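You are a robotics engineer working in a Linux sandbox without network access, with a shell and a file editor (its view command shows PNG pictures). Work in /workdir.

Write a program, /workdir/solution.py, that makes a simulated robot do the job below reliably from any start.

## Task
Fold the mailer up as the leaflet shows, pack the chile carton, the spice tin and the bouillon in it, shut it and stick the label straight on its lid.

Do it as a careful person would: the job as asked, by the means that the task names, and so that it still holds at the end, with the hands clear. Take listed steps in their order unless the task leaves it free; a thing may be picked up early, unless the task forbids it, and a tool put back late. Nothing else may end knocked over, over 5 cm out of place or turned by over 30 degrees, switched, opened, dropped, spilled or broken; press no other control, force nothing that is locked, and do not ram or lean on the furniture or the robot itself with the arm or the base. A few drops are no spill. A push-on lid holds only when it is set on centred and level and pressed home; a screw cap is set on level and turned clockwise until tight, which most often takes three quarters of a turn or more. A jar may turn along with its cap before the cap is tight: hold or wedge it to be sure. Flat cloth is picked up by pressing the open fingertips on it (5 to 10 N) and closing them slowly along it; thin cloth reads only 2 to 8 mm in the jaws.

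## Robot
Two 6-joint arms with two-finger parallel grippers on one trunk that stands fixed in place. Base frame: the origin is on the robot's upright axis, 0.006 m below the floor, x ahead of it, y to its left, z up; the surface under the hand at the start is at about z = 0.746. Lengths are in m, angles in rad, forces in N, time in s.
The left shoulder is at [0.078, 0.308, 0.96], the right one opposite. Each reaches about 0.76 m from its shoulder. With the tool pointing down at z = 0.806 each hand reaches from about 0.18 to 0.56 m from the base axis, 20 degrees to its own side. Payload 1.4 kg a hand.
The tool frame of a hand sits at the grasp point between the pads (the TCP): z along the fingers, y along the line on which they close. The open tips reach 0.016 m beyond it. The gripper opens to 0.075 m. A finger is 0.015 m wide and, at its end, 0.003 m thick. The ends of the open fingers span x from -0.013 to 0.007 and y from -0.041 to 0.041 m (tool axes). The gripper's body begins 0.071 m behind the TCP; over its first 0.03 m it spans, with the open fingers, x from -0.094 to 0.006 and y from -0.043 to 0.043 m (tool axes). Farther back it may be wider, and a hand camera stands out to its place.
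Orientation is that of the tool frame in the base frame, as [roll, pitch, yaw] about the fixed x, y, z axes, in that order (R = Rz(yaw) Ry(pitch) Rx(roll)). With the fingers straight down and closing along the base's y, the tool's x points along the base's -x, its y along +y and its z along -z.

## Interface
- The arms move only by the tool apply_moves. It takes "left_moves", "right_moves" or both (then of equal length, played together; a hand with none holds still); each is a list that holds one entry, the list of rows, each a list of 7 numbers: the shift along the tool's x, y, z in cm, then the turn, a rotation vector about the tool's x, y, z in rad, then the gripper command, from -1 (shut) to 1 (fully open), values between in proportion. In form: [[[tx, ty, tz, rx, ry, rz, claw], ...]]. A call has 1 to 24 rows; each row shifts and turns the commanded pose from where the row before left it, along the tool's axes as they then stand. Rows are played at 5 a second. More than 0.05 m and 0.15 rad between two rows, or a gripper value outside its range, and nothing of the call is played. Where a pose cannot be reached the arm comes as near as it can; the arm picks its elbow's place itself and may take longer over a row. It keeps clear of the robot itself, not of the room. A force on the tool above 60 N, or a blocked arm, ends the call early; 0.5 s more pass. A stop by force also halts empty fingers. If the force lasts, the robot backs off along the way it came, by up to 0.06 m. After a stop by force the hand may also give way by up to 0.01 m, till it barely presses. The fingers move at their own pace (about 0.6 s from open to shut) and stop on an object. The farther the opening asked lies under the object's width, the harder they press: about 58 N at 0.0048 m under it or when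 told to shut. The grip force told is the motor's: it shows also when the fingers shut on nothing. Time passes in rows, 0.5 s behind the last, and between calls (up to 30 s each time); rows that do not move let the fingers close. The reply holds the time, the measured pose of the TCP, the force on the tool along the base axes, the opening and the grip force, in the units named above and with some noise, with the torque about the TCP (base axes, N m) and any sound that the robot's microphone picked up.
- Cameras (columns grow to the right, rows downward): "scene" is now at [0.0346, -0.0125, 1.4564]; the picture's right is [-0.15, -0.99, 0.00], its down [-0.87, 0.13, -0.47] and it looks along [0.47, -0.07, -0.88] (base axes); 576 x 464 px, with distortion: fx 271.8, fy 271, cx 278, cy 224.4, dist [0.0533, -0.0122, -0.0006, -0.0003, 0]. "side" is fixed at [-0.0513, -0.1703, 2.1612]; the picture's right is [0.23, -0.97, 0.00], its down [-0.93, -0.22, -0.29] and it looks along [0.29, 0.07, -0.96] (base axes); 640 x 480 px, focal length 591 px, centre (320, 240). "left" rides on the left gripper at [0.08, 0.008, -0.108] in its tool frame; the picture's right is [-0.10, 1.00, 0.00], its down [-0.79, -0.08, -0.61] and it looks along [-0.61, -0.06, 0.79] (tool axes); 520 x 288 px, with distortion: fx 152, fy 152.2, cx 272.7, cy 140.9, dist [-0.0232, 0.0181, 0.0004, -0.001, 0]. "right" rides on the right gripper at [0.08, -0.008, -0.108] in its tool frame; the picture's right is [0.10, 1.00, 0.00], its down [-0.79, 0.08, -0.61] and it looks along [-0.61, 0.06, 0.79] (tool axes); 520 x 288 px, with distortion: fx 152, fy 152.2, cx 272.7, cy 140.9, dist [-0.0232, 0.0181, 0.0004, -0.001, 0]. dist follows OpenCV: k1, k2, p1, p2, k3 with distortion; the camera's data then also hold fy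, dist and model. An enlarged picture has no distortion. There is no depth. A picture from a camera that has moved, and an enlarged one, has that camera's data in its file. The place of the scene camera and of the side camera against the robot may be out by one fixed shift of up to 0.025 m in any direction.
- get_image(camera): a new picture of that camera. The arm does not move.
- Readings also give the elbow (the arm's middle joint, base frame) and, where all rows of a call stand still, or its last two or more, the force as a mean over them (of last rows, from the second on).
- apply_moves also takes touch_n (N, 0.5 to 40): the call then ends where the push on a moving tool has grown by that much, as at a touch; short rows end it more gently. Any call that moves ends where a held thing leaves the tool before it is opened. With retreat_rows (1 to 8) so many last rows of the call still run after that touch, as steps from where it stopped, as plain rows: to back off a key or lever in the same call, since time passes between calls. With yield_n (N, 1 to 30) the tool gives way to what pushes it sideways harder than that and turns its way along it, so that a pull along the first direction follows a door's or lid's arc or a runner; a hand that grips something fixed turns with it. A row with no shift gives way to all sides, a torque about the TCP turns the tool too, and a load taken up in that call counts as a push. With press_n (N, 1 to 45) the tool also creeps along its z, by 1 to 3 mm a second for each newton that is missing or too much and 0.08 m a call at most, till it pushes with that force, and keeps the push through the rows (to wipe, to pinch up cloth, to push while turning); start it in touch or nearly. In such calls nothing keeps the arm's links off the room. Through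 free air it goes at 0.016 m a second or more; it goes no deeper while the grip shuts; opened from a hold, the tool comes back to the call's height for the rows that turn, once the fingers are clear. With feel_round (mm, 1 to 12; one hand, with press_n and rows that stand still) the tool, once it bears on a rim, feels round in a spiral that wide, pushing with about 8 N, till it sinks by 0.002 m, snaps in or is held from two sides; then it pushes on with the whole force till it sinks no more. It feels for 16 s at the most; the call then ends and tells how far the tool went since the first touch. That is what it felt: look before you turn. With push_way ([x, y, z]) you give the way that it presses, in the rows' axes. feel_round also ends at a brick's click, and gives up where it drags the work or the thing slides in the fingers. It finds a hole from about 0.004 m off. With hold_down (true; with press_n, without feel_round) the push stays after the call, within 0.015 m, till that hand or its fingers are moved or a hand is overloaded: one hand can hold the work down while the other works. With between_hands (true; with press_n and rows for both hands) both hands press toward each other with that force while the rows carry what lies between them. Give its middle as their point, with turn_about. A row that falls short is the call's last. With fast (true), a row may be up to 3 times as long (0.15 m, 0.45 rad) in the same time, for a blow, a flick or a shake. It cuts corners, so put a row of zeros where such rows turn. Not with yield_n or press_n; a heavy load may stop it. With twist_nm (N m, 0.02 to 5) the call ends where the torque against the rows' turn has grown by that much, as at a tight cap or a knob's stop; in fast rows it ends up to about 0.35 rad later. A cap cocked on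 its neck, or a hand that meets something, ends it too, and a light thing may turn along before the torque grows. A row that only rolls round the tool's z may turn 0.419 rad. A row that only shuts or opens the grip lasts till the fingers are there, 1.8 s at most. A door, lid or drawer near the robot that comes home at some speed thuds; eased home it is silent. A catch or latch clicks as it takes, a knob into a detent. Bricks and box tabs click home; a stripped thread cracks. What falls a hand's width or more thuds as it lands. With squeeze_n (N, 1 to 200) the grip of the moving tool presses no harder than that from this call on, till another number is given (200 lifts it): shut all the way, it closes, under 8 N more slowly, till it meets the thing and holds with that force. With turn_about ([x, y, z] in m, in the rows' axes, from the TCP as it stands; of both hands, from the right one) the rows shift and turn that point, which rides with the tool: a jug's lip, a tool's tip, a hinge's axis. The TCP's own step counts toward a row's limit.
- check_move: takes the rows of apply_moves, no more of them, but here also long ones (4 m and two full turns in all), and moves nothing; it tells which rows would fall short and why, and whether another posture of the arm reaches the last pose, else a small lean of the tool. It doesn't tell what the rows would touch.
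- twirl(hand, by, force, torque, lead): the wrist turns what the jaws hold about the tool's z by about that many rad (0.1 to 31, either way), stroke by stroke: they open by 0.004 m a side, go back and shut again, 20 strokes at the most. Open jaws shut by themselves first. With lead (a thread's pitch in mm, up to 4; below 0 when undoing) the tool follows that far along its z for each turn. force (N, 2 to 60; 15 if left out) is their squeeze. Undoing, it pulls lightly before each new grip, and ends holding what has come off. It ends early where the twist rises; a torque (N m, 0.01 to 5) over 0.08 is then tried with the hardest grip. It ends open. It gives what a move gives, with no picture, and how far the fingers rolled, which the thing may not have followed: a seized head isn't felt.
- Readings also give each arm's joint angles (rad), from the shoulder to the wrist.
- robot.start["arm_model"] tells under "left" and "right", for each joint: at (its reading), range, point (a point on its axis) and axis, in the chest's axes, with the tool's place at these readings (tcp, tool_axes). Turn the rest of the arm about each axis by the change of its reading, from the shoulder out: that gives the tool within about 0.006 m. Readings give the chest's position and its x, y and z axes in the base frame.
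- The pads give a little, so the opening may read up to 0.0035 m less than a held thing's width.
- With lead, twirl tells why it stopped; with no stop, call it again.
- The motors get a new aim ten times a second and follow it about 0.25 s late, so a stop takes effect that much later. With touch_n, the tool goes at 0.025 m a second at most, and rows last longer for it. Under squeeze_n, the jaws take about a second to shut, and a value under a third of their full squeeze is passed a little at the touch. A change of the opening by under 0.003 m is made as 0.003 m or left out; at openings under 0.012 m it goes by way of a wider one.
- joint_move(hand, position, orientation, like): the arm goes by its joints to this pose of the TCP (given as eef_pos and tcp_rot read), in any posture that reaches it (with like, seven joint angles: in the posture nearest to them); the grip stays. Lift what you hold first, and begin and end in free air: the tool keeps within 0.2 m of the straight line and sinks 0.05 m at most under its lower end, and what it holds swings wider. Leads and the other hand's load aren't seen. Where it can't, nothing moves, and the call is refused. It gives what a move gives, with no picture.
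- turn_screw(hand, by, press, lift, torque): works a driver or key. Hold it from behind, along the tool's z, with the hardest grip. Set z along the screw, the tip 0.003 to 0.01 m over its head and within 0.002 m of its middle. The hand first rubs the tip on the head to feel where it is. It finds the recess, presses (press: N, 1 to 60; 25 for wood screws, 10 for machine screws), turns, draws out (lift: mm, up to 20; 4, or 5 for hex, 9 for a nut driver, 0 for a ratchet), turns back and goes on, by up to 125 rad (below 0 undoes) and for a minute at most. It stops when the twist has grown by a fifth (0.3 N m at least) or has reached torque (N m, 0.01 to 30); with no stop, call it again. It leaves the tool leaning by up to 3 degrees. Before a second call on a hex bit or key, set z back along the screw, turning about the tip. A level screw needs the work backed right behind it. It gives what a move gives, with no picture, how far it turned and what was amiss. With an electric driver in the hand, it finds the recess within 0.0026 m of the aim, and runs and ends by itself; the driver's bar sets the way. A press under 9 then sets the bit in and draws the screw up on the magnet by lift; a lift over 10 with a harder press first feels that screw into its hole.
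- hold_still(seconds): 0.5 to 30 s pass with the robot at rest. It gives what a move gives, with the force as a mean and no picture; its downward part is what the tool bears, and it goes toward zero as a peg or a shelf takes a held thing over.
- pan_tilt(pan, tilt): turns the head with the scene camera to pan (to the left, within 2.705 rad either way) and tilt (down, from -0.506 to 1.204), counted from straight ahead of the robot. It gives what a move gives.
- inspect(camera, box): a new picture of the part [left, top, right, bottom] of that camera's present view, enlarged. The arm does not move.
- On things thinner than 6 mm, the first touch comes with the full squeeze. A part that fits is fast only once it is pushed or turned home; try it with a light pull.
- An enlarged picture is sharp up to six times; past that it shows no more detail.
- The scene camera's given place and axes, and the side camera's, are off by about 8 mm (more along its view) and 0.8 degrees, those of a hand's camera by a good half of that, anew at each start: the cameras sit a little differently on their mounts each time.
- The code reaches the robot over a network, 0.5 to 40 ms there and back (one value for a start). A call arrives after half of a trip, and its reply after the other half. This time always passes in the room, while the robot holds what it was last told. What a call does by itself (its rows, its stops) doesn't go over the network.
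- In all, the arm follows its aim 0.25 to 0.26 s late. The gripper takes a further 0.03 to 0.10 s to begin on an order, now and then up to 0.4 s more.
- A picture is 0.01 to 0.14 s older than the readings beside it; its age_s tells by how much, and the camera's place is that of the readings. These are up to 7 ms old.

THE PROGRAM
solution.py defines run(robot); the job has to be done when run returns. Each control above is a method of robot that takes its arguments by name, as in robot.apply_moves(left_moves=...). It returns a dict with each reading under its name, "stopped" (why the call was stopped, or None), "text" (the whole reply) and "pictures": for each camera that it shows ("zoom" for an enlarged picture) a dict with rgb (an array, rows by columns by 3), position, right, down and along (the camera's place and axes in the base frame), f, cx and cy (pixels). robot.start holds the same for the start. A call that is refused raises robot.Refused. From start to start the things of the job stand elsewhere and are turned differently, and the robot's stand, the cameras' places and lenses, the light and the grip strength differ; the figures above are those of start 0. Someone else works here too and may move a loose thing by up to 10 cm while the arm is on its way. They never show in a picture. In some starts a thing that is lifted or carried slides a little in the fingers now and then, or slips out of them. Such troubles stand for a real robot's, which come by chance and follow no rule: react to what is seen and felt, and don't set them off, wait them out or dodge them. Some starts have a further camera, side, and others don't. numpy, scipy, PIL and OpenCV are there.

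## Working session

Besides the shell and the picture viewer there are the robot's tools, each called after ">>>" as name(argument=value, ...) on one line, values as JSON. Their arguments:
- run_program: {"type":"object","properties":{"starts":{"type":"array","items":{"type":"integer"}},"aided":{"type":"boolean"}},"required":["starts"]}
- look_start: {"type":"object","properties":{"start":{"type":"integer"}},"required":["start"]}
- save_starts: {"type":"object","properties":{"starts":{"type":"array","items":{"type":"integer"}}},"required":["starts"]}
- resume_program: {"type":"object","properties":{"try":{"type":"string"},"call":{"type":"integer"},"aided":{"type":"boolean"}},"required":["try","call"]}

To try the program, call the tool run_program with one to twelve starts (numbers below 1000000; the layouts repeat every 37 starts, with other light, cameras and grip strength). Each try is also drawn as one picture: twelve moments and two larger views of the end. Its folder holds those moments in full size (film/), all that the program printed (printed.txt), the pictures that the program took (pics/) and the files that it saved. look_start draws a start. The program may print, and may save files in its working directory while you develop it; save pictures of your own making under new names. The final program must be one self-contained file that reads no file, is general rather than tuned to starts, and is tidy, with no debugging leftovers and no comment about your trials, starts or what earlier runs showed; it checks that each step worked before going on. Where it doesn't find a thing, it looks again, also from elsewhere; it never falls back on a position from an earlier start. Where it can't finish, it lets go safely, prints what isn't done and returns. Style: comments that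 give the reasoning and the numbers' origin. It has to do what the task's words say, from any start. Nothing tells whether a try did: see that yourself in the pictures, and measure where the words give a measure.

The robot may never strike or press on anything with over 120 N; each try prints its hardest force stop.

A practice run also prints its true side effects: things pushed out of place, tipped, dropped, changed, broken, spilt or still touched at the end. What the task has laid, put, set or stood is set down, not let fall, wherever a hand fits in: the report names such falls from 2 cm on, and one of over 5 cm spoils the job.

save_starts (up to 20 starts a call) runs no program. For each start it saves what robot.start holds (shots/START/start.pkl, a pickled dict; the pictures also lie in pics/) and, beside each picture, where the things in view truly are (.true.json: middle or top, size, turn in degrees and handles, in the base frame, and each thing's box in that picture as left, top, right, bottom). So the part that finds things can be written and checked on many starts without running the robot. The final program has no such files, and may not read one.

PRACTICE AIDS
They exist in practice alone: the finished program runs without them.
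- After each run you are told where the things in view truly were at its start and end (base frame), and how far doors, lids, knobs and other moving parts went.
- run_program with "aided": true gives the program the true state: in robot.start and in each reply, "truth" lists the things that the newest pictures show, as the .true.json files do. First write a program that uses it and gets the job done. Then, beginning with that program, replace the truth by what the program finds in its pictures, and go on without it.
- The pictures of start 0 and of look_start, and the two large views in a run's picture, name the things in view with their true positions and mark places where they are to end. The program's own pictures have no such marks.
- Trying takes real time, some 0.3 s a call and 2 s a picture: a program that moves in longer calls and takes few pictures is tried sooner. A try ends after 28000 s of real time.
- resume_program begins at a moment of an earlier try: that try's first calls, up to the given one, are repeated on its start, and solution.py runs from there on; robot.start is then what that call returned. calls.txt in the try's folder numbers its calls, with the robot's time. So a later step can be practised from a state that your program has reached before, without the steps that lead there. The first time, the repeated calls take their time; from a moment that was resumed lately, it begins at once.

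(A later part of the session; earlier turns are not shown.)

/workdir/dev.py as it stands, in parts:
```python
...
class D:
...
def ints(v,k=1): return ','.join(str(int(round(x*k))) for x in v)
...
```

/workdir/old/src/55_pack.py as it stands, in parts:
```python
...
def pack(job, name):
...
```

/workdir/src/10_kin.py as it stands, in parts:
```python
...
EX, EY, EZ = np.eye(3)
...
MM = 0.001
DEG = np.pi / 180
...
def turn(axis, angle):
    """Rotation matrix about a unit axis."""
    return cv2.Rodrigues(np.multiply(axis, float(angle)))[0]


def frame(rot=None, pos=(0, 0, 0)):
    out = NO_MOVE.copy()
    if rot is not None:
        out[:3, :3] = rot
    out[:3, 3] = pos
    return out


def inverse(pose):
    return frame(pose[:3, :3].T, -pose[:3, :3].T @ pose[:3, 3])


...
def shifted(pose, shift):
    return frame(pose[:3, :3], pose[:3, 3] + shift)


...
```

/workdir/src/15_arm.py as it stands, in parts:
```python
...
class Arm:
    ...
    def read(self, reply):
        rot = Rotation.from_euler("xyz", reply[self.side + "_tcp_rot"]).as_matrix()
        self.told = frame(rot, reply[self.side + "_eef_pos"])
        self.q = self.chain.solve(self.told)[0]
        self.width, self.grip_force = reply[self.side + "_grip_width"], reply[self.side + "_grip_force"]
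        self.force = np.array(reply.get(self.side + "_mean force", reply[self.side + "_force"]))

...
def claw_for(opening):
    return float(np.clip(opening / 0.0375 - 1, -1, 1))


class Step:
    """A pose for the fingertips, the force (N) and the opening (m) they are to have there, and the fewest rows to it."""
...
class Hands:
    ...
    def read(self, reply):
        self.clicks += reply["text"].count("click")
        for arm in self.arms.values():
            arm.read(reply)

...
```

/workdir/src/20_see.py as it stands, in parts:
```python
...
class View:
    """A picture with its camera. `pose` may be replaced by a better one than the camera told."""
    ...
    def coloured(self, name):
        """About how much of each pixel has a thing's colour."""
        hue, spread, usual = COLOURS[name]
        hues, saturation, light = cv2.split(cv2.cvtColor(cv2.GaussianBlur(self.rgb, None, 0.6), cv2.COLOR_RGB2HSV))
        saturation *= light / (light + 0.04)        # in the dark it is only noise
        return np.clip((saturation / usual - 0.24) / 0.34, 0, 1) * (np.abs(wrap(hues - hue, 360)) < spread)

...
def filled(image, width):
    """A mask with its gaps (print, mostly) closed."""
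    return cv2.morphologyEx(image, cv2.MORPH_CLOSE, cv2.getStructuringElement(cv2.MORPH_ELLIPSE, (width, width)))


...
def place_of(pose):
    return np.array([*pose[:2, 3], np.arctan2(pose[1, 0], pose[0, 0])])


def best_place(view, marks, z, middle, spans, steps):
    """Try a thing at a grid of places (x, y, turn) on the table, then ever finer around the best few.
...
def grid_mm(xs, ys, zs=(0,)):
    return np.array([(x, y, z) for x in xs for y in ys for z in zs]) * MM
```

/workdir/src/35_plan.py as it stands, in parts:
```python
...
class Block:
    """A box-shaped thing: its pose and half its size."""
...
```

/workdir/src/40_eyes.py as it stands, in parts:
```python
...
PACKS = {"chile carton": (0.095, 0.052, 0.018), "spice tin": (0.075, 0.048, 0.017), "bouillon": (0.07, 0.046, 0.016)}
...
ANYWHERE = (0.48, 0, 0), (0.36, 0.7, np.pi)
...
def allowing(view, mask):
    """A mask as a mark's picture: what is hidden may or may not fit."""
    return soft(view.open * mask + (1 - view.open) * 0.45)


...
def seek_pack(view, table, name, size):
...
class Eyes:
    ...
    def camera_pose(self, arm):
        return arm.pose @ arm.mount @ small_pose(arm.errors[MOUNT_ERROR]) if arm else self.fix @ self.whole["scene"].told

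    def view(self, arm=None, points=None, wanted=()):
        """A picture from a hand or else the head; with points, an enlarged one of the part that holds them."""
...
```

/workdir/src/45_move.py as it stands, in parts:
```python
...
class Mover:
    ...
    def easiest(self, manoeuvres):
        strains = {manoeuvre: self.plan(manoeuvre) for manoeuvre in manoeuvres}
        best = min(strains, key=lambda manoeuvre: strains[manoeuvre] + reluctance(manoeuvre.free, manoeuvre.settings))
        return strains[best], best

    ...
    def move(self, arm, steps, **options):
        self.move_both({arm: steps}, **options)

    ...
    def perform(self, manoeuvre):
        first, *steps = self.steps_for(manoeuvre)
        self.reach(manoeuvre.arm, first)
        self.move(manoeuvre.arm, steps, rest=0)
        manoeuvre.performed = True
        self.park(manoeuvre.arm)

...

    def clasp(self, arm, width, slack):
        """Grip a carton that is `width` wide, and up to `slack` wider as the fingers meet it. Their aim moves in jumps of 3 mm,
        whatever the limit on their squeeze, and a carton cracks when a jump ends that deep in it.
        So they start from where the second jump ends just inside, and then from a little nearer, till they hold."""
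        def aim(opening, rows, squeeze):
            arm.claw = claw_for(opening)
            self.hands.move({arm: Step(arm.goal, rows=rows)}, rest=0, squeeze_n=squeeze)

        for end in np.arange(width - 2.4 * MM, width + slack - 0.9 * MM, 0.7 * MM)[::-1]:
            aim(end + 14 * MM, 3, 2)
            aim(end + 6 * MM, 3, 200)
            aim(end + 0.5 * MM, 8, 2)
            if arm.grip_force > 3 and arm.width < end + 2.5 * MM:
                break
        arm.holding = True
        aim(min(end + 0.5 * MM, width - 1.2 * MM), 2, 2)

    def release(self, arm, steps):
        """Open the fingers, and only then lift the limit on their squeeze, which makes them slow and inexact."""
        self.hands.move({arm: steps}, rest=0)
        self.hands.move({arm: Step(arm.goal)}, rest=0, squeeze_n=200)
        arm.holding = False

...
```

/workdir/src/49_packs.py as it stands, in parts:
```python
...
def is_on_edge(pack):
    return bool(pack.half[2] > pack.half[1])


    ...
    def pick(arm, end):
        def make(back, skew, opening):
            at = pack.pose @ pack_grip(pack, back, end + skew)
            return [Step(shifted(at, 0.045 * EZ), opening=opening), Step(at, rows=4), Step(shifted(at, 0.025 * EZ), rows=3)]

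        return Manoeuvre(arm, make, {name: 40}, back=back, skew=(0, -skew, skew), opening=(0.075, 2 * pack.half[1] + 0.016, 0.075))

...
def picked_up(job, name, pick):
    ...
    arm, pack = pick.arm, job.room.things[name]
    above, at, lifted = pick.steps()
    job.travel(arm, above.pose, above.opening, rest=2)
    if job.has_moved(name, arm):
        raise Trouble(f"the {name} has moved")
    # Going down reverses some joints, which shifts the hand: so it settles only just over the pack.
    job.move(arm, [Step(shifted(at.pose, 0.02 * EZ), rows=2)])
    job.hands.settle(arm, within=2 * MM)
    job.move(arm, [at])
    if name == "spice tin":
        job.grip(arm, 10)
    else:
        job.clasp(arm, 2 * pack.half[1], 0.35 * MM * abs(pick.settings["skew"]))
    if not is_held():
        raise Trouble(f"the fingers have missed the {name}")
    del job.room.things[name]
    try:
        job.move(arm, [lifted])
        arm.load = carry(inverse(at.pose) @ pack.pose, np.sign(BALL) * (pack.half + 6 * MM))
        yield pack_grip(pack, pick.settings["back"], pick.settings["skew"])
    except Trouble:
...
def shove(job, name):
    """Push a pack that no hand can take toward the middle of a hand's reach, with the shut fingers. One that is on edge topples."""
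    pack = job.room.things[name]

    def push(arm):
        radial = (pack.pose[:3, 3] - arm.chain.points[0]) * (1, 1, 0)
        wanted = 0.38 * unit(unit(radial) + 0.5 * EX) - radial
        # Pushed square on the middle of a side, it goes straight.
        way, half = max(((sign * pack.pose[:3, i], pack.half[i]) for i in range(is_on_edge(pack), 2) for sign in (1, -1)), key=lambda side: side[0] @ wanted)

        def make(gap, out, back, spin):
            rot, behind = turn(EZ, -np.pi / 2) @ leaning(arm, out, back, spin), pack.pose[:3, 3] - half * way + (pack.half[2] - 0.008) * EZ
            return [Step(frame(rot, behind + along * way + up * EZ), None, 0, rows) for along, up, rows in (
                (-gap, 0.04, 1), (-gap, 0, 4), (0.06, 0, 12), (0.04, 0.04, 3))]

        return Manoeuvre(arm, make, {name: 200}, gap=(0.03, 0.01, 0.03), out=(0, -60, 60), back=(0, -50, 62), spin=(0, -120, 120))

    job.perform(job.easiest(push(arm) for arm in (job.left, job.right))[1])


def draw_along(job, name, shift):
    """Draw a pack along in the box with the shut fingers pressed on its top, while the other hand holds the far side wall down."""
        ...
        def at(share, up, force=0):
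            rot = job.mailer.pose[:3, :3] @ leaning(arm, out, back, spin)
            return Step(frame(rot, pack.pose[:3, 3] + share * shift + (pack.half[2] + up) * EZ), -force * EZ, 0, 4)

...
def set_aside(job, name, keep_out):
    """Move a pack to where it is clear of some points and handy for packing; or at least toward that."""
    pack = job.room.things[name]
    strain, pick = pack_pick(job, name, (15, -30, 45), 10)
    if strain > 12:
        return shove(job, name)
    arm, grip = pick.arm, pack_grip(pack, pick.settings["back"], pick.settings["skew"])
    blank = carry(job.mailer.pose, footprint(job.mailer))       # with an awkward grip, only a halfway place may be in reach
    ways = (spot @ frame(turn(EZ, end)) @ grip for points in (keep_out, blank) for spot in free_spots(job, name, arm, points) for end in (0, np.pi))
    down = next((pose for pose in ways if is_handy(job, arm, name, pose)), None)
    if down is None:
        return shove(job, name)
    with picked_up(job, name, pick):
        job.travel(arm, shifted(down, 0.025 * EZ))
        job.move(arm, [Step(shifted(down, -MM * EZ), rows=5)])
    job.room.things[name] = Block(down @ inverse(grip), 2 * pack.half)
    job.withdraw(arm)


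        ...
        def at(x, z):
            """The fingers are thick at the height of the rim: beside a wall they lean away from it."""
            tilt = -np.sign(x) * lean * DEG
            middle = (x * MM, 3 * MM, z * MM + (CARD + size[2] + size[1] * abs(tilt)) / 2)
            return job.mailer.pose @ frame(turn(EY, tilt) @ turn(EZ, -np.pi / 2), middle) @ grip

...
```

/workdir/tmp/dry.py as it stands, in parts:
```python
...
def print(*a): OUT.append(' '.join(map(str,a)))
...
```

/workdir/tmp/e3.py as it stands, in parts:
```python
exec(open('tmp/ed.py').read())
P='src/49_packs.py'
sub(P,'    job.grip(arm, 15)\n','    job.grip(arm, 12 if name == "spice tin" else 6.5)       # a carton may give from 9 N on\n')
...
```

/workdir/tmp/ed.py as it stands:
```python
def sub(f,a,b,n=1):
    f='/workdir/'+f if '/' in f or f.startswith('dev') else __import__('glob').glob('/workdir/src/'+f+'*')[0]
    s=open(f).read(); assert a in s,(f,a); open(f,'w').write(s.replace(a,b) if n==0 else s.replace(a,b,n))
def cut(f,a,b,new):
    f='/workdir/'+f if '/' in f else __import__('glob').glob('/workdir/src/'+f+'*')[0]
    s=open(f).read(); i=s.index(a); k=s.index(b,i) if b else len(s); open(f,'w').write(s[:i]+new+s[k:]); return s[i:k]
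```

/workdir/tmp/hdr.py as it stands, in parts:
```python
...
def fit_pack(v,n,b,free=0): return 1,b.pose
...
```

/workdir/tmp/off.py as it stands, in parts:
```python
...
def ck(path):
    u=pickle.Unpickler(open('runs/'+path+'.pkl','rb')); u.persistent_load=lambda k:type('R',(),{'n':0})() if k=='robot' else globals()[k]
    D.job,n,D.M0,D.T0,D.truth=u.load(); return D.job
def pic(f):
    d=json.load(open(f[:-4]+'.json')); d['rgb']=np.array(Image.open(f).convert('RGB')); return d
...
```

```bash
cd /workdir && python3 - <<'EOF'
exec(open('tmp/ed.py').read())
cut('45','    def clasp(self, arm, width, slack):','    def release(self','''    def clasp(self, arm, width):
        """Grip a carton of known width lightly. The fingers' aim moves in jumps of 3 mm, whatever the limit on their squeeze,
        and a carton cracks when a jump ends that deep in it. So they start from where the second jump ends just inside."""
        def aim(opening, rows, squeeze):
            arm.claw = claw_for(opening)
            return self.hands.move({arm: Step(arm.goal, rows=rows)}, rest=0, squeeze_n=squeeze)

        arm.holding = True
        for end in width - np.array([1, 1.4, 1.8, 1.8]) * MM:
            aim(end + 14 * MM, 3, 2)
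            aim(end + 6 * MM, 3, 200)
            stopped = aim(end + 0.5 * MM, 8, 2)
            if not stopped and 1.7 < arm.grip_force < 15 and arm.width < width + 3.5 * MM:
                break

''')
sub('src/49_packs.py','''    job.move(arm, [at])
    if name == "spice tin":''','''    job.move(arm, [at])
    # Fingertips that bear on the table would stick to it under so light a squeeze; the arm gives 1.5 mm to the newton.
    job.move(arm, [Step(shifted(at.pose, np.clip(1.5 * (arm.force[2] - 1.5), 0, 9) * MM * EZ), rows=2)], rest=0)
    if name == "spice tin":''')
sub('src/49_packs.py','''job.clasp(arm, 2 * pack.half[1], 0.35 * MM * abs(pick.settings["skew"]))''','''job.clasp(arm, 2 * pack.half[1])''')
sub('src/49_packs.py','(15, -30, 45), 10)','(15, -30, 45), 8)')
EOF
grep -n "def clasp" -A20 src/45_move.py | tail -6; sed -n 1,150p src/47_job.py
```

```text
210-    def release(self, arm, steps):
211-        """Open the fingers, and only then lift the limit on their squeeze, which makes them slow and inexact."""
212-        self.hands.move({arm: steps}, rest=0)
213-        self.hands.move({arm: Step(arm.goal)}, rest=0, squeeze_n=200)
214-        arm.holding = False
215-
# ---------------------------------------------- keeping track of the things

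ROUGH_TABLE = 0.742     # from the robot's description, to about 0.01 m; the calibration measures it


class Job(Mover):
    """Moves the arms, and keeps up what is known of the mailer and of the things around it."""

    def __init__(self, robot):
        super().__init__(Hands(robot), Room(Mailer(frame(pos=ROUGH_TABLE * EZ)), ROUGH_TABLE))
        self.eyes = Eyes(self.hands, self.room)
        self.covered = set()        # creases that no longer show
        self.hiding = []            # the corners, in its frame, of things that lie in or on the mailer
        self.seen_angles = dict(self.mailer.angles)
        self.work_place = None      # the pose in which the blank is to be folded
        self.room_lacking = 0       # mm by which the next pack has to go beside its place
        self.missed_at = {}         # the corners at which a hand last failed to see a thing
        self.random = np.random.default_rng(1)

    def lookouts(self):
        """Cameras to look with (None is the head's): as they stand, and then with each hand somewhere else."""
        yield from (None, self.left, self.right)
        for shift in ((0.02, 0.2, 0), (0.14, -0.04, 0), (-0.02, -0.1, 0.03)):
            for arm in (self.left, self.right):
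                self.travel(arm, shifted(self.rest_pose(arm), np.multiply(shift, (1, arm.sign, 1))))
                yield from (None, arm)

    def recheck(self, name, camera=None, thing=None):
        """Look closely where a thing is thought to be, and tell whether it is there; None if that place is hidden."""
        new, thing = thing is not None, thing or self.room.things[name]
        least = 0.87 if name not in PACKS and (new or not camera) else 0.75 if new else 0.62      # a near hand shades the thing
        view = self.eyes.view(camera, thing.corners(0.03), [name])
        if name in PACKS:
            shown, (match, pose) = share_shown(view, thing), fit_pack(view, name, thing)
        else:
            shown, (match, pose) = share_shown(view, thing.label()), fit_feeder(view, thing, new)
        found = bool(match > least) if shown > 0.6 or shown > 0.3 and match > 0.93 else None
        if found:
            self.room.things[name] = type(thing)(pose, 2 * thing.half)
        return found

    def has_moved(self, name, camera=None):
        """Whether someone has moved a thing since it was found. A view that has told so wrongly is not asked again."""
        before = self.room.things[name].corners()
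        if np.allclose(before, self.missed_at.pop(name, np.inf), atol=5 * MM):
            return False
        if self.recheck(name, camera) is False or not np.allclose(self.room.things[name].corners(), before, atol=0.01):
            self.missed_at[name] = before
        return name in self.missed_at

    def update(self, name):
        """Find a thing anew unless the first camera that shows its place shows it there."""
        sightings = (self.recheck(name, camera) for camera in (None, self.right, self.left))
        if name not in self.room.things or not next((found for found in sightings if found is not None), True):
            self.find(name)
            self.park(self.left, self.right)

    def find(self, name):
        """Find a pack or the feeder, wherever it is."""
        if name in self.room.things and any(self.recheck(name, camera) for camera in (None, self.right, self.left)):
            return
        for order in ((0, 1, 2), (0, 2, 1)):        # a pack that has slipped from the fingers may stand on edge
            for camera in self.lookouts():
                view, table = self.eyes.view(camera, wanted=[name]), self.room.table
                score, thing = seek_pack(view, table, name, np.take(PACKS[name], order)) if name in PACKS else seek_feeder(view, table)
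                if score > 0.25 and self.recheck(name, camera, thing) and (camera is None or self.recheck(name) is not False):
                    return
        raise Trouble(f"the {name} is not to be seen")

    def find_leaflet(self):
        """It only has to be kept clear of: if it does not show, it is not where the hands work."""
        sightings = []
        for camera in (None, self.right):
            view = self.eyes.view(camera, wanted=["leaflet"])
            view.open *= 1 - cv2.dilate(view.paint(self.mailer.looks(view.pose[:3, 3])), np.ones((9, 9)))
            sightings.append(seek_leaflet(view, self.room.table))
        score, leaflet = max(sightings, key=lambda sighting: sighting[0])
        if score > 0.33:
            self.room.things["leaflet"] = leaflet

    def look(self, expected={}):
        """Measure the mailer's place and creases. `expected` are the angles of those that were just worked.
        From above alone, heights are uncertain: so parked hands also look, from the sides."""
        mailer = self.mailer
        mailer.angles |= expected
        standing = {flap.name for flap in raised_flaps(mailer)} | set(expected)
        creases = [name for name in PANELS if name in standing - self.covered and "wall top" not in name]
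        unsure = [name for name in creases if name in expected or expected and "wing" in name]      # a touch will turn a wing
        cameras = [None] + [arm for arm in (self.left, self.right) if creases and self.parked(arm)]
        before, fits = {name: self.seen_angles[name] for name in creases}, []
        for count, guess in enumerate(Mailer(mailer.pose, mailer.angles | angles) for angles in ({}, {}, before)):
            if count:
                guess.pose = seek_mailer(self.eyes.view(), guess, (place_of(guess.pose), (0.15, 0.15, 60 * DEG)))[1]
            space = around(np.vstack([guess.corners(), Mailer(guess.pose, guess.angles | before).corners()]), 0.03)
            views = [self.eyes.view(camera, space) for camera in cameras]
            for view in views:
                view.open *= 1 if view is views[0] else 0.6     # the hands' places are known less well
                for corners in self.hiding:
                    view.open *= 1 - view.paint([(carry(guess.pose, corners), 1)])
            fits.append(fit_mailer(views, guess, creases, unsure))
            if fits[-1][0] > 0.85:
                break
        match, seen = max(fits, key=lambda fit: fit[0])
        if match < 0.72:
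            raise Trouble("the mailer does not look as it should")
        for thing in self.room.things.values():
            if mailer.encloses(thing.pose[:3, 3]):
                thing.pose = seen.pose @ inverse(mailer.pose) @ thing.pose
        mailer.pose, mailer.angles, self.seen_angles = seen.pose, seen.angles, dict(seen.angles)

    def look_if_still(self):
        """Look again once a hand has arrived: someone may have moved the mailer meanwhile."""
        before = self.mailer.pose
        self.look()
        if np.linalg.norm(place_of(inverse(before) @ self.mailer.pose) * (1, 1, 0.1)) > 0.012:
            raise Trouble("the mailer has moved")


def insist(job, what, done, act, creases=(), tries=3):
    """Do a step, and again as long as the pictures do not show it done. `creases` are those that it may move."""
    for _ in range(tries):
        if done():
            return
        try:
            act()
        except Trouble as trouble:
            print(f"While trying to {what}: {trouble}.")
        job.withdraw(job.left, job.right)
        job.look({name: job.mailer.angles[name] for name in creases})
    if not done():
        raise Trouble(f"could not {what}")


def survey(job):
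    """Find everything roughly, with the hands out of the view."""
    job.hands.move({arm: Step(job.rest_pose(arm), opening=0) for arm in (job.left, job.right)}, pace=0.04, by_joints=True)
    job.hands.robot.pan_tilt(pan=0, tilt=1.05)
    job.wait(1)
    for camera in job.lookouts():
        score, job.mailer.pose = seek_mailer(job.eyes.view(camera), job.mailer, ANYWHERE)
        if score > 0.65:
            break
    else:
        raise Trouble("the flat mailer is not to be seen")
    job.find_leaflet()
    job.find("label feeder")
    job.park(job.left, job.right)


def viewing_poses(job, arm, count):
```

```bash
cd /workdir && grep -n "def seek_pack" -A28 src/40_eyes.py; grep -n "def fit_pack" -A22 src/40_eyes.py; n=$(grep -n "left the tool" runs/093_start57/log.txt | tail -1 | cut -d: -f1); sed -n "$((n-3)),$((n+22))p" runs/093_start57/log.txt | cut -c1-130
```

```text
59:def seek_pack(view, table, name, size):
60-    half, colour = np.divide(size, 2), filled(view.coloured(name), 5)
61-    top = grid_mm((-750, -250, 250, 750), (-600, 0, 600), (1000,)) * half
62-    beside = np.vstack([grid_mm((-1, 1), (0,)), grid_mm((-0.6, 0.6), (-1, 1))]) / MM * (half + 0.02)
63-    marks = [(top, allowing(view, colour)), (beside, allowing(view, 1 - colour))]
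64-    score, pose = best_place(view, marks, table + half[2], ANYWHERE[0], (*ANYWHERE[1][:2], np.pi / 2), (0.015, 0.015, 30 * DEG))
65-    return score, Block(pose, size)
66-
67-
68-def seek_mailer(view, mailer, region):
69-    dots = np.vstack([carry(mailer.folded()[name], dots) for name, dots in PANEL_DOTS.items()])
70-    marks = [(dots, allowing(view, view.coloured("mailer")))]
71-    return best_place(view, marks, mailer.pose[2, 3], *region, (0.025, 0.025, 10 * DEG))
72-
73-
74-def fit_shape(view, target, pose, corners, free=(0, 1, 5)):
75-    """Fit a convex shape's pose to a picture of it; `free` tells which of small_pose's numbers may change.
76-    Gives the likeness and the pose."""
77-    def posed(changes):
78-        return pose @ small_pose(np.eye(6)[:, free] @ changes)
79-
80-    def draw(view, changes, level):
81-        return view.paint([(carry(posed(changes), corners), 1)], level)
82-
83-    pixel = view.pixel_size(pose)
84-    steps, spreads = np.repeat([[pixel, pixel / np.abs(corners).max()], [0.02, 0.3]], 3, axis=1)[:, free]
85-    levels = np.clip(np.array([6, 6, 3, 1.5, 0.7]) * MM / pixel, 1, 24).astype(int)
86-    changes = fit_pictures({view: target}, draw, steps, spreads, levels)
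87-    return likeness(view, target, draw(view, changes, 2), 2), posed(changes)
94:def fit_pack(view, name, pack, free=(0, 1, 5)):
95-    near = view.paint([(pack.corners(0.025), 1)])
96-    return fit_shape(view, near * filled(view.coloured(name), int(0.012 / view.pixel_size(pack.pose)) | 1), pack.pose, CUBE * pack.half, free)
97-
98-
99-def fit_feeder(view, feeder, new):
100-    """Only the label's part that lies on the feeder's dark top is used."""
101-    top = carry(feeder.pose @ LABEL_ON_FEEDER, grid_mm((-50, 50), (-12, 72)))
102-    view.open = view.open * view.paint([(top, 1)])
103-    light = soft(view.rgb.min(-1))
104-    dark, pale = np.percentile(light[view.open > 0.5], (20, 80)) if view.open.max() > 0.5 else (0, 1)
105-    target = filled(np.clip(3 * (light - dark) / (pale - dark + 1e-3) - 1, 0, 1), int(0.008 / view.pixel_size(feeder.pose)) | 1)
106-    match, label = fit_shape(view, target, feeder.pose @ LABEL_ON_FEEDER, LABEL_CORNERS)
107-    rims = np.array([grid_mm((-43,), (0, 20, 40)), grid_mm((43,), (0, 20, 40)), grid_mm((-20, 0, 20), (60,))])
108-    framed = not new or view.sample(view.project(carry(label, rims)), target).mean(1).max() < 0.4      # unlike a corner of the table
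109-    return match * (framed and pale > 1.6 * dark), label @ inverse(LABEL_ON_FEEDER)
110-
111-
112-def fit_mailer(views, mailer, creases, unsure):
113-    """Fit the mailer's place and some creases to pictures. `unsure` creases are first tried over their whole range.
114-    Gives the likeness in the first picture, and a new Mailer."""
115-    def changed(changes):
116-        angles = dict(mailer.angles)
!! 423 put_in heard: thud stopped in row 24 (left hand): the held thing left the tool; the commanded pose is now the measured one
425 put_in l-196,-36,184 e-1,0,0 f0,0,0 | TIN313,296,776/-21/90
426 picked_up l-196,-36,184 e-1,0,0 f0,1,0 |
>> While trying to pack the spice tin: stopped in row 24 (left hand): the held thing left the tool; the commanded pose is now the 
427 insist l-196,-36,184 e0,0,0 f0,1,0 |
428 insist l-196,-36,184 e0,0,0 f0,1,0 |
429 insist l-196,-36,269 e0,3,-1 f-2,-1,-1 |
433 look 0.98 0.2,0.9/-0.5
435 recheck spice tin None False 0.52
437 recheck spice tin left False 0.63
439 recheck spice tin right None 0.00
442 recheck spice tin None None 0.73
444 recheck spice tin left False 0.42
447 recheck spice tin None None 0.75
449 recheck spice tin right None 0.07
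452 recheck spice tin None False 0.52
454 recheck spice tin left None 0.00
457 recheck spice tin None False 0.52
459 recheck spice tin right None 0.00
462 recheck spice tin None False 0.52
464 recheck spice tin left False 0.75
467 recheck spice tin None False 0.52
469 recheck spice tin right None 0.00
471 recheck spice tin None True 0.78 err 4,9,-13/81
473 shove l-244,-44,79 e0,2,-1 f0,3,-1 | TIN340,263,776/-78/90
475 insist r516,-118,258 e11,15,-3 f-2,-2,-1 |
```

```bash
cd /workdir && python3 - <<'EOF'
exec(open('tmp/ed.py').read())
cut('40','def seek_pack(view, table, name, size):','def seek_mailer','''def seek_pack(view, table, name, standing):
    def seek(size):
        half, colour = size / 2, filled(view.coloured(name), 5)
        top = grid_mm((-750, -250, 250, 750), (-600, 0, 600), (1000,)) * half
        beside = np.vstack([grid_mm((-1, 1), (0,)), grid_mm((-0.6, 0.6), (-1, 1))]) / MM * (half + 0.02)
        marks = [(top, allowing(view, colour)), (beside, allowing(view, 1 - colour))]
        score, pose = best_place(view, marks, table + half[2], ANYWHERE[0], (*ANYWHERE[1][:2], np.pi / 2), (0.015, 0.015, 30 * DEG))
        return score, Block(pose, size)

    if not standing:
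        return seek(np.array(PACKS[name]))
    sightings = [seek(np.take(PACKS[name], order)) for order in ((0, 2, 1), (1, 2, 0))]      # on edge and on end
    fits = [(*fit_pack(view, name, Block(pack.pose @ frame(turn(EZ, yaw * DEG)), 2 * pack.half)), score, 2 * pack.half)
            for score, pack in sightings for yaw in (0, 60, 120)]
    _, pose, score, size = max(fits, key=lambda fit: fit[0])
    return score, Block(pose, size)


''')
sub('47','''        for order in ((0, 1, 2), (0, 2, 1)):        # a pack that has slipped from the fingers may stand on edge
''','''        for standing in (False, True):      # a pack that has slipped from the fingers may not lie flat
''')
sub('47','seek_pack(view, table, name, np.take(PACKS[name], order))','seek_pack(view, table, name, standing)')
sub('src/49_packs.py','''    job.perform(job.easiest(push(arm) for arm in (job.left, job.right))[1])
''','''    job.perform(job.easiest(push(arm) for arm in (job.left, job.right))[1])
    if is_on_edge(pack):
        del job.room.things[name]
''')
EOF
cat tmp/off.py | head -30; ls runs/093_start57/pics | sed -n '/^43[0-9]/p;/^47[0-9]/p' | tr '\n' ' '; ls runs/093_start57 | tr '\n' ' '
```

```text
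import glob,os,json
os.chdir('/workdir'); os.environ['OMP_NUM_THREADS']=os.environ['OPENBLAS_NUM_THREADS']='1'
exec(compile(''.join(open(f).read() for f in sorted(glob.glob('src/[0-9]*.py'))+['dev.py']),'<src>','exec'))
D.dry=True; D.keep=False
def ck(path):
    u=pickle.Unpickler(open('runs/'+path+'.pkl','rb')); u.persistent_load=lambda k:type('R',(),{'n':0})() if k=='robot' else globals()[k]
    D.job,n,D.M0,D.T0,D.truth=u.load(); return D.job
def pic(f):
    d=json.load(open(f[:-4]+'.json')); d['rgb']=np.array(Image.open(f).convert('RGB')); return d
def lookf(f):
    d,m,creases,unsure,true=pickle.load(open(f,'rb')); vs=[]
    for d in d if isinstance(d,list) else [d]:
        v=View.__new__(View); v.__dict__=d; vs.append(v)
        v.rgb=(cv2.imdecode(d['rgb'],1)/(v.white+1)).astype(np.float32); v.open=cv2.imdecode(d['open'],0)/np.float32(255)
    return vs,Mailer(**m),creases,unsure,true and Mailer(**true)
def over(v,*masks):
    im=np.uint8(np.clip(v.rgb*210*(0.6+0.4*v.open[...,None]),0,255)).copy()
    for m,c in zip(masks,((255,0,0),(255,255,0),(0,0,255))): cv2.drawContours(im,cv2.findContours(np.uint8(m>.5),cv2.RETR_LIST,cv2.CHAIN_APPROX_NONE)[0],-1,c,1)
    return im
def raw(f): return next(c.cell_contents for c in f.__closure__ if c.cell_contents.__name__!='_')
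back_wall.pkl calls.txt ears.pkl film film.png front_wall.pkl getting_ready.pkl lags.pkl log.txt look009.pkl look087.pkl look093.pkl look111.pkl look124.pkl look132.pkl look157.pkl look164.pkl look174.pkl look184.pkl look193.pkl look207.pkl look216.pkl look222.pkl look232.pkl look242.pkl look253.pkl look262.pkl look269.pkl look280.pkl look290.pkl look300.pkl look306.pkl look322.pkl look330.pkl look341.pkl look347.pkl look357.pkl look374.pkl look395.pkl look411.pkl look433.pkl look479.pkl look539.pkl look547.pkl look555.pkl look563.pkl look571.pkl pics printed.txt s01.png sides.pkl solution.py 
```

```bash
cd /workdir && ls runs/093_start57/pics | wc -l; ls runs/093_start57/pics | grep scene.png | tail -8 | tr '\n' ' '; sed -n 1,57p src/40_eyes.py | head -5; grep -n "class Eyes" -A42 src/40_eyes.py
```

```text
558
539_scene.png 544_scene.png 549_scene.png 554_scene.png 559_scene.png 565_scene.png 569_scene.png 576_scene.png # ------------------------------------------------------------ finding things

PACKS = {"chile carton": (0.095, 0.052, 0.018), "spice tin": (0.075, 0.048, 0.017), "bouillon": (0.07, 0.046, 0.016)}
# The label is 70 x 100 mm. It lies on the dark feeder, and its front 24 mm stick out over the peeling edge.
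FEEDER_SIZE = (0.12, 0.118, 0.075)
149:class Eyes:
150-    """Takes pictures, with the cameras' errors taken out and with what is in the way marked."""
151-
152-    def __init__(self, hands, room):
153-        self.hands, self.room = hands, room
154-        self.fix = NO_MOVE      # takes the scene camera's told pose to its true one
155-        self.whole = {}         # each camera's first whole picture
156-
157-    def camera_pose(self, arm):
158-        return arm.pose @ arm.mount @ small_pose(arm.errors[MOUNT_ERROR]) if arm else self.fix @ self.whole["scene"].told
159-
160-    def view(self, arm=None, points=None, wanted=()):
161-        """A picture from a hand or else the head; with points, an enlarged one of the part that holds them."""
162-        camera = arm.side if arm else "scene"
163-        whole = self.whole.get(camera)
164-        if points is None:
165-            picture = self.hands.robot.get_image(camera=camera)["pictures"][camera]
166-        else:
167-            pixels = whole.project(points, self.camera_pose(arm))
168-            box = np.clip([pixels.min(0), pixels.max(0)], [(0, 0), (20, 20)], [whole.size - 20, whole.size])
169-            picture = self.hands.robot.inspect(camera=camera, box=box.astype(int).ravel().tolist())["pictures"]["zoom"]
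170-        view = View(picture, whole and whole.white)
171-        self.whole.setdefault(camera, view)
172-        if arm and not whole:
173-            arm.mount = inverse(arm.told @ TIP) @ view.told
174-        view.pose = self.camera_pose(arm)
175-        return self.hide(view, wanted, arm)
176-
177-    def hide(self, view, wanted, own=None):
178-        """Mark what the robot covers, and all things but the wanted ones."""
179-        shapes = [thing.corners(5 * MM + self.room.slack / 3) for name, thing in self.room.things.items() if name not in wanted]
180-        if own is None:
181-            shapes += [grid_mm((0, 168), (y, y + 150), (920,)) for y in range(-450, 450, 150)]
182-            shapes += [carry(inverse(flap.back), PANELS[flap.name][3]) for flap in raised_flaps(self.room.mailer) if wanted]
183-        for arm in self.hands.arms.values():
184-            points = carry(arm.pose, HAND_POINTS + arm.width * HAND_SPREAD)
185-            parts = [(points[finger], 2 * MM if arm is own else 5 * MM) for finger in FINGERS]
186-            if arm is not own:
187-                balls, (_, joints, axes) = arm_balls(arm, arm.q + arm.offsets), arm.chain.links(arm.q + arm.offsets)
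188-                crook = joints[2] + 0.07 * unit(np.cross(joints[3] - joints[2], axes[2]))       # the forearm is L-shaped
189-                parts += [(points[FINGERS[1][-1] + 1:], 8 * MM), (balls[9:14], BALL_RADII[9:14, None, None] + 0.012),
190-                          (np.array([crook, joints[3]]), 0.04), (np.array([crook, *joints[1:3]]), 0.045)]
191-            shapes += [around(middles, size + (arm is not own) * self.room.slack / 3) for middles, size in parts]
```

```bash
cd /workdir && cat > tmp/t57.py <<'EOF'
exec(open('tmp/off.py').read())
j=ck('093_start57/sides'); e=j.eyes
fs=sorted(glob.glob('runs/093_start57/pics/*scene.png'))
fs=[f for f in fs if 435<int(os.path.basename(f)[:3])<500][::3]
for f in fs:
    v=View(pic(f),e.whole['scene'].white); v.pose=e.camera_pose(None)
    out=[]
    for st in (False,True):
        s,b=seek_pack(v,j.room.table,'spice tin',st); m,p=fit_pack(v,'spice tin',b)
        out.append(f"{s:.2f} {m:.2f} {ints(2000*b.half)} {ints(1000*(D.T0@inverse(D.M0)@p)[:3,3])} {place_of(p)[2]/DEG:.0f}")
    print(f[-13:],*out,sep=' | ')
EOF
python3 tmp/t57.py
```

```text
483_scene.png | 0.58 0.45 75,48,17 329,310,747 49 | 0.92 0.78 48,17,75 314,296,776 63
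```

```bash
cd /workdir && grep -n ">>\|FAIL\|^ckpt\|checkpoint" runs/093_start58/log.txt | cut -c1-120; grep -n "tuck_in" runs/093_start58/log.txt | head -1 | cut -c1-40; cat src/60_lid.py
```

```text
84:>> While trying to fold the front wall: the finger has slipped off.
402:FAIL Trouble('could not shut the lid') phases:2977 shutting:2621 keep_shut:2607 insist:1452
341:628 tuck_in r10,68,250 e0,-2,-1 f2,-
# ------------------------------------------------------------------- the lid

def flap_turn(job, arm, name, farthest, rest, **free):
    """Take a flap of the lid between the fingers and turn it: a push against its unbroken crease would fold the lid instead."""
    mailer = job.mailer

    def make(x, lean, y=291, give=0):
        def at(angle, off=0, load=0, **more):
            folds = {name: angle, "lid": mailer.angles["lid"] - give * load}
            rot = turn(EZ, -arm.sign * lean * DEG) @ pointing(-EY, arm.sign * EX)
            pose = mailer.pose @ mailer.folded(folds)[name] @ frame(rot, np.array([arm.sign * x, y, 0]) * MM)
            # The tuck flap would take the lid along, so that is pushed back meanwhile, by `give` degrees.
            return Step(pose @ frame(pos=-off * MM * EZ), mailer.way((give and 2.2 + give / 13) * load * EY), folds=folds, **more)

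        now = mailer.angles[name]
        *turning, last = (at(angle, load=1, opening=0) for angle in np.linspace(now + 30, farthest + 6 * fold.tries, 4))
        return [at(now, 55, opening=0.06), at(now), *turning, *last.held(5), at(rest), at(rest, opening=0.04, rows=4), at(rest, 55)]

    def play(job, arm, steps):
        job.move(arm, steps[:1])
        job.grip(arm, 30)
        job.move(arm, steps[1:])
        arm.holding = False

    fold = Fold(arm, make, {name: 70}, {name: rest}, rest - 12, play, lean=(70, 30, 90), **free)
    return fold


def wing_push(job, arm):
    """Push a wing farther round by its middle. It is to rest square: under 85 degrees it would catch on the side wall,
    and over 100 it would come down on the packs."""
    mailer, name = job.mailer, arm.side + " lid wing"

    def make(**leans):
        def behind(angle, load=0.0, off=0):
            # The lid gives way to the push, and the finger has to follow or it would slide past the crease.
            folds = {name: angle, "lid": mailer.angles["lid"] + load * np.interp(angle, (60, 95, 150), (9, 0, -7 - deeper))}
            wing = mailer.folded(folds)[name]
            at = carry(wing, np.array([arm.sign * np.interp(angle, (40, 100), (134, 129)), 200, -6]) * MM) / MM
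            return Step(mailer.hand(at, swayed(arm, leans, angle / 160), (0, 0, off)), mailer.way(2.2 * load * wing[:3, 2]), 0,
                        3, folds | {name: max(angle, now)})

        now = mailer.angles[name]
        deeper = min(0.6 * fold.tries, 1.2) * np.clip(87 - now, 0, 16)       # a degree of the lid makes about one of the wing's rest
        *pushes, last = (behind(angle, min((angle - now) / 35, 1)) for angle in np.linspace(now + 15, 158, 7))
        return [behind(now - 25, off=45), behind(now - 25), *pushes, *last.held(8), behind(125, 0.4), behind(75), behind(70, off=45)]

    def play(job, arm, steps):
        job.move(arm, steps)
        fold.least = max(90 - 3 * fold.tries, 82)      # the pictures tell a wing's angle only to some degrees

    fold = Fold(arm, make, {name: 12}, {name: 90}, 95, play, **swaying(out=(55, 20, 85), back=(0, -25, 45), spin=(0, -90, 130)))
    return fold


def lid_flaps(job):
    # Resting at about 64 degrees, the tuck flap will press on the front wall from within and so hold the lid shut.
    flap = job.easiest(flap_turn(job, arm, "tuck flap", 115, 64, x=(55, 0, 62), give=(10, 1, 20)) for arm in (job.right, job.left))[1]
    for arm, first in ((job.other(flap.arm), []), (flap.arm, [flap])):      # once bent, the flap is in the holding arm's way
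        wing = flap_turn(job, arm, arm.side + " lid wing", 68, 40, x=(126, 122, 130), y=(212, 200, 222))
        # The front wall is locked by now: holding it with a lean outward would tip the box.
        fold_in_turn(job, partial(by_front_wall, upright=91, force=20), *first, wing, wing_push(job, arm))


def flap_guide(job, arm):
    """Bring the lid down with its corner between the open fingers: the rear tip bears on the lid and the front one bends the
    tuck flap. The flap's end comes level with the front wall at 64 degrees of the lid, and passes behind it if bent by over 103."""
    mailer = job.mailer
    now, rest = mailer.angles["lid"], mailer.angles["tuck flap"]

    def make(x, out):
        def on(lid, flap, behind, ahead, off=0, gap=None):
            """The tips are `behind` and `ahead` of the crease, the front one maybe `off` the flap; or the rear one is a `gap` from it."""
            folds = {"lid": lid, "tuck flap": flap}
            top, face = (mailer.folded(folds)[name] for name in folds)
            rear, front = (carry(panel, np.array([arm.sign * x, 259 + y, -1.5 - z]) * MM) for panel, y, z in ((top, -behind, 0), (face, ahead, off)))
            gap = rear - front if gap is None else gap
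            # The pushes that balance both creases (N m): the flap's takes 0.08 and 0.0025 a degree, the lid's 0.01 a degree up to 0.3,
            # and more as the wings begin to rub.
            on_flap = 0 if off else (0.08 + 0.0025 * (flap - rest)) / (ahead * MM)
            moment = min(0.01 * (lid - now), 0.3) + np.interp(lid, (45, 70), (0, 0.15))
            on_lid = max(moment / MM - on_flap * (ahead + polar(129.5, flap)[0]), 0) / (129.5 - behind)
            rot = turn(EX, np.arctan2(gap[2], gap[1])) @ leaning(arm, out, 0, 90)
            return Step(mailer.hand((front + gap / 2) / MM, rot, (6, 0, 0)), mailer.way(on_lid * top[:3, 2] + on_flap * face[:3, 2]),
                        np.linalg.norm(gap), 3, folds)

        # At first the front tip works alone, and the lid follows by about half of what the flap is bent.
        first, second = (on(max(now, min(now + lid, 54)), rest + flap, 0, 44, off, 0.066 * EY) for lid, flap, off in ((0, 0, 2), (10, 24, 0)))
        bending = [on(max(lid, now, min(now + 22, 54)), *more) for lid, *more in (
            (22, 100, 20, 44), (30, 103, 24, 45), (38, 106, 28, 45), (44, 112, 32, 44), (50, 118, 37, 42), (56, 120, 40, 41),
            (62, 120, 40, 39), (68, 118, 40, 37), (74, 111, 40, 34))]
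        shut = on(92, 90, 20, 0, 20)
        return [*moved([first], 0.03 * EZ), first, second, *bending, on(78, 100, 35, 15, 15),
                *Step(shut.pose, -11 * EZ, shut.opening, 8, shut.folds).held(8), shut, *moved([shut], 0.05 * EZ)]

    return Manoeuvre(arm, make, {"tuck flap": 45, "lid": 45, "front wall": 12}, x=(15, -10, 55), out=(25, 0, 50))


def stop_finger(job, arm, end, x):
    """Set the shut fingers against the front wall (`end` is -1) or the back wall (1), in line with a push that would slide the box."""
    def make(x, out, back, spin):
        return [Step(job.mailer.hand((x, end * y, z), leaning(arm, out, back, spin)), opening=0, rows=3) for y, z in ((90, 75), (90, 44), (71, 44))]

    return Manoeuvre(arm, make, dict.fromkeys(("lid", "back wall", "front wall"), 25),
                     x=(x, x - 25, x + 25), out=(40, 0, 75), back=(10 - 10 * end, -20, 45), spin=(70, -90, 130))


def lid_press(job, arm):
    """Press the lid's front edge down."""
    def make(x, out, back, spin):
        above, on, down, off = (job.mailer.hand((arm.sign * x, *at), leaning(arm, out, back, spin)) for at in (
            (-42, 140), (-48, 85), (-50, 65), (-50, 140)))
        return [Step(above, opening=0), Step(on, -4 * EZ, rows=8, folds={"lid": 82}), Step(down, rows=6, folds={"lid": 92}),
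                *Step(down, -11 * EZ, rows=3, folds={"lid": 92}).held(8), Step(down, NO_PUSH, rows=3, folds={"lid": 92}), Step(off, rows=5)]

    return Manoeuvre(arm, make, dict.fromkeys(PANELS, 15), x=(0, -10, 60), out=(10, 0, 50), back=(5, -10, 35), spin=(20, -60, 130))


def tuck_in(job):
    """The box is light: the guiding hand first draws it forward and later pushes it back, unless the other hand is in the way."""
    def guided(steps, end, later=[]):
        above, near, on = job.steps_for(stop_finger(job, other, end, arm.sign * guide.settings["x"]), [Step(arm.goal), *steps, *later])
        job.reach(other, above)
        job.move(other, [near, on], rest=0)
        axes, leads[other] = mailer.pose[:3, :3].T, np.zeros(3)
        for step in steps:
            job.bear_on({arm: step, other: on}, {arm: np.diag((0.6, 1, 1)) @ axes, other: axes[1:2]}, leads)
            if np.linalg.norm((step.pose - arm.pose)[:3, 3]) > 0.014 and np.linalg.norm(leads[arm]) > 0.025:
                raise Trouble("the lid has caught on a wall")
        for step in later:
            job.rub({arm: step, other: on})
        job.move(other, [near], rest=0)

    guide, mailer, leads = job.easiest(flap_guide(job, arm) for arm in (job.right, job.left))[1], job.mailer, {}
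    arm, other, before = guide.arm, job.other(guide.arm), mailer.angles["lid"]
    job.reach(arm, guide.steps()[0])
    job.look_if_still()
    steps, job.steadying = guide.steps(), other
    job.move(arm, steps[:1])
    job.hands.settle(arm)
    change = next(count for count, step in enumerate(steps[1:], 2) if step.folds["lid"] >= 38)      # only then is there room behind the lid
    try:
        job.move(arm, steps[1:2], rest=0)
        if change > 2:
            guided(steps[2:change], -1)
            job.park(other)
            job.look()
            mailer.angles |= steps[change - 1].folds
            steps = guide.steps()
        guided(steps[change:12], 1, steps[12:])
    except Trouble:     # the lid's corner is still between the fingers, and would be dragged along
        job.rub({arm: Step(arm.pose, NO_PUSH, 0.075, 4)})
        job.rub({arm: Step(frame(steps[0].pose[:3, :3], (*arm.pose[:2, 3], job.room.table + 0.24)), rows=12)})
        mailer.angles |= {"lid": max(before, 0.55 * mailer.angles["lid"]), "tuck flap": 70}
        raise
    mailer.angles |= {"lid": 91, "tuck flap": 90}


def keep_shut(job):
    """The pictures tell the lid's angle only to some degrees, so it is pressed at least once."""
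    press = job.easiest(lid_press(job, arm) for arm in (job.left, job.right))[1]
    insist(job, "shut the lid", lambda: press.performed and job.mailer.angles["lid"] > 86, lambda: job.perform(press), ["lid"])


def shutting(job):
    def attempt():
        if job.mailer.angles["lid"] < 25:      # farther down, the lid covers the front wall by which the mailer is held
            lid_flaps(job)
        tuck_in(job)

    # Unless the flap holds it from within, the lid springs back to about 60 degrees.
    insist(job, "tuck in the flap", lambda: job.mailer.angles["lid"] > 76, attempt, ["lid", "tuck flap"], tries=4)
    job.hiding = []
    job.covered |= {"tuck flap", "left lid wing", "right lid wing"}
    job.mailer.angles |= {"left lid wing": 90, "right lid wing": 90}
    keep_shut(job)
```

```bash
cd /workdir && W=120 ./tk 58 618 720
```

```text
618 insist l-42,-67,34 e-5,-2,-1
619 insist l-42,-67,119 e0,3,3 lid-1.4
== lid_flaps call 624 t1256 cpu170
628 r10,68,250 e0,-2,-1
632 r10,68,220 e3,-1,-1
635 guided l-9,-71,44 e0,-2,-2 M387,-7/-90/0
636 guided r10,38,193 e3,-1,-5 l-9,-71,44 e0,-2,-2 M388,-8/-90/0 lid8 tuck92
637 guided r9,38,196 e4,1,-5 l-9,-71,44 e0,-2,-2 tuck89
638 guided r9,3,170 e4,3,-3 l-9,-71,44 e0,-2,-2 lid20 tuck102
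639 guided r8,1,170 e5,5,-2 l-9,-71,44 e0,-2,-2
640 guided r8,-1,169 e5,5,-3 l-9,-71,44 e0,-2,-2
641 guided r8,-13,156 e5,-1,-5 l-9,-71,44 e0,-2,-2 lid33 tuck99
642 guided r7,-9,158 e6,-5,-11 l-9,-71,44 e0,-2,-2 tuck102
643 guided r6,-6,162 e7,-6,-13 l-9,-71,44 e0,-2,-2
644 guided r5,-4,165 e7,-5,-13 l-9,-71,44 e0,-2,-2
645 guided r5,-14,151 e7,-1,-6 l-9,-71,44 e0,-2,-2 M393,-7/-89/0 lid36
646 guided r5,-17,148 e8,1,-4 l-9,-71,44 e0,-2,-2
647 guided r4,-19,145 e8,3,-2 l-9,-71,44 e0,-2,-2 M394,-7/-89/0
648 guided r4,-21,143 e7,4,-2 l-9,-71,44 e0,-2,-2 M395,-6/-90/0
649 guided l-9,-90,44 e-3,1,0 lid38
653 look 0.90 -0.5,1.1/0.7 tuck101+5
654 guided travel B91
655 guided l15,71,44 e-3,-1,-3
656 guided r4,-25,132 e6,0,-1 l15,71,44 e-2,5,-4 M401,-4/-90/0 lid45 tuck106
657 guided r4,-25,132 e6,0,-1 l15,68,44 e-1,8,-4
658 guided r4,-25,132 e6,0,-1 l15,64,44 e-1,12,-3
659 guided r4,-25,132 e6,0,-1 l15,61,44 e-1,15,-3
!! 660 guided stopped in row 4 (right hand): the held thing left the tool; the commanded pose is now the measured one
662 guided r7,-30,113 e-1,-1,0 w43.0/2 l11,78,41 e0,0,0 M403,-2/-90/0 lid55
663 guided r4,-26,121 e5,-5,-8 w43.0/2 l15,58,44 e-4,17,-2 M401,-3/-90/0
664 guided r4,-21,124 e4,-11,-11 w43.0/3 l15,55,44 e-3,20,-2 M400,-3/-90/0
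665 guided r5,-16,127 e3,-16,-13 w43.0/3 l15,52,44 e-3,23,-2
666 guided r5,-11,130 e2,-19,-16 w43.0/3 l15,49,44 e-3,26,-1 M401,-3/-90/0
667 guided r6,-10,123 e2,-20,-16 w43.0/3 l15,46,44 e-3,30,-1 M402,-2/-90/0 lid58 tuck109
668 guided r6,-10,123 e2,-20,-16 w43.0/3 l15,43,44 e-3,33,-1
669 guided r6,-10,123 e2,-20,-16 w43.0/2 l15,43,44 e-3,33,-1
670 guided r6,-10,123 e2,-20,-16 w43.0/3 l15,43,44 e-4,33,-1
!! 671 guided stopped in row 4 (right hand): the held thing left the tool; the commanded pose is now the measured one
673 guided r6,-32,101 e-1,-1,0 w40.9/4 l12,80,44 e1,2,0 M406,-2/-91/0 lid63 tuck105
674 guided r6,-14,114 e0,-18,-13 w40.7/3 l16,43,44 e-3,36,0
675 guided r6,-14,114 e0,-18,-13 w40.7/2 l16,43,44 e-3,36,0
676 guided r6,-14,114 e0,-19,-14 w40.7/2 l16,43,44 e-3,36,0 M405,-2/-91/0
677 guided r6,-14,114 e1,-19,-14 w40.7/2 l16,43,44 e-3,36,0 M405,-3/-90/0
678 guided r6,-18,104 e2,-19,-19 w40.7/3 l17,43,44 e-3,35,0 lid72
679 guided r6,-17,107 e2,-21,-21 w40.7/2 l17,43,44 e-3,34,0 M404,-4/-90/0
680 guided r7,-15,109 e7,-22,-23 w40.7/3 l17,43,44 e-3,33,0 M402,-7/-88/0
681 guided r7,-15,109 e7,-22,-23 w40.7/2 l17,43,44 e-4,33,0
682 guided r7,-19,100 e10,-18,-23 w44.1/3 l17,43,44 e-3,32,1 M400,-9/-87/0 lid76
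683 guided r5,-21,102 e13,-16,-24 w44.1/2 l18,43,44 e-3,31,0
684 guided r3,-23,103 e16,-15,-25 l18,43,44 e-3,30,0 M399,-10/-86/0
685 guided r1,-24,104 e17,-14,-25 l18,43,44 e-3,30,0
686 guided r10,-52,83 e5,2,-7 l15,71,44 e1,-1,1 M393,-10/-88/0 lid79 tuck99
687 guided r10,-64,63 e0,20,12 w44.6/17 l15,71,44 e1,0,1 M396,-4/-88/0 tuck107
689 guided r10,-64,63 e0,20,12 w44.6/17 l15,71,44 e1,0,1 M396,-3/-88/0
690 guided r10,-64,63 e-1,21,14 w44.6/17 l15,71,44 e1,0,1 M396,-3/-89/0
691 guided r10,-64,113 e14,-9,-15 l15,71,44 e1,0,1 M389,-7/-89/0 lid76 tuck101
692 guided l15,90,44 e1,2,2
693 insist r10,-64,143 e0,4,2
695 insist l15,90,74 e1,1,-2
699 look 0.95 tuck101+13 Lw91-4
703 insist l0,-50,140 e0,2,-1 lid80 tuck98
711 insist l0,-50,140 e2,2,-2
719 insist l0,-50,140 e0,3,-4 M390,-8/-88/0 Lw95
FAIL Trouble('could not shut the lid') phases:2977 shutting:2621 keep_shut:2607 insist:1452
```

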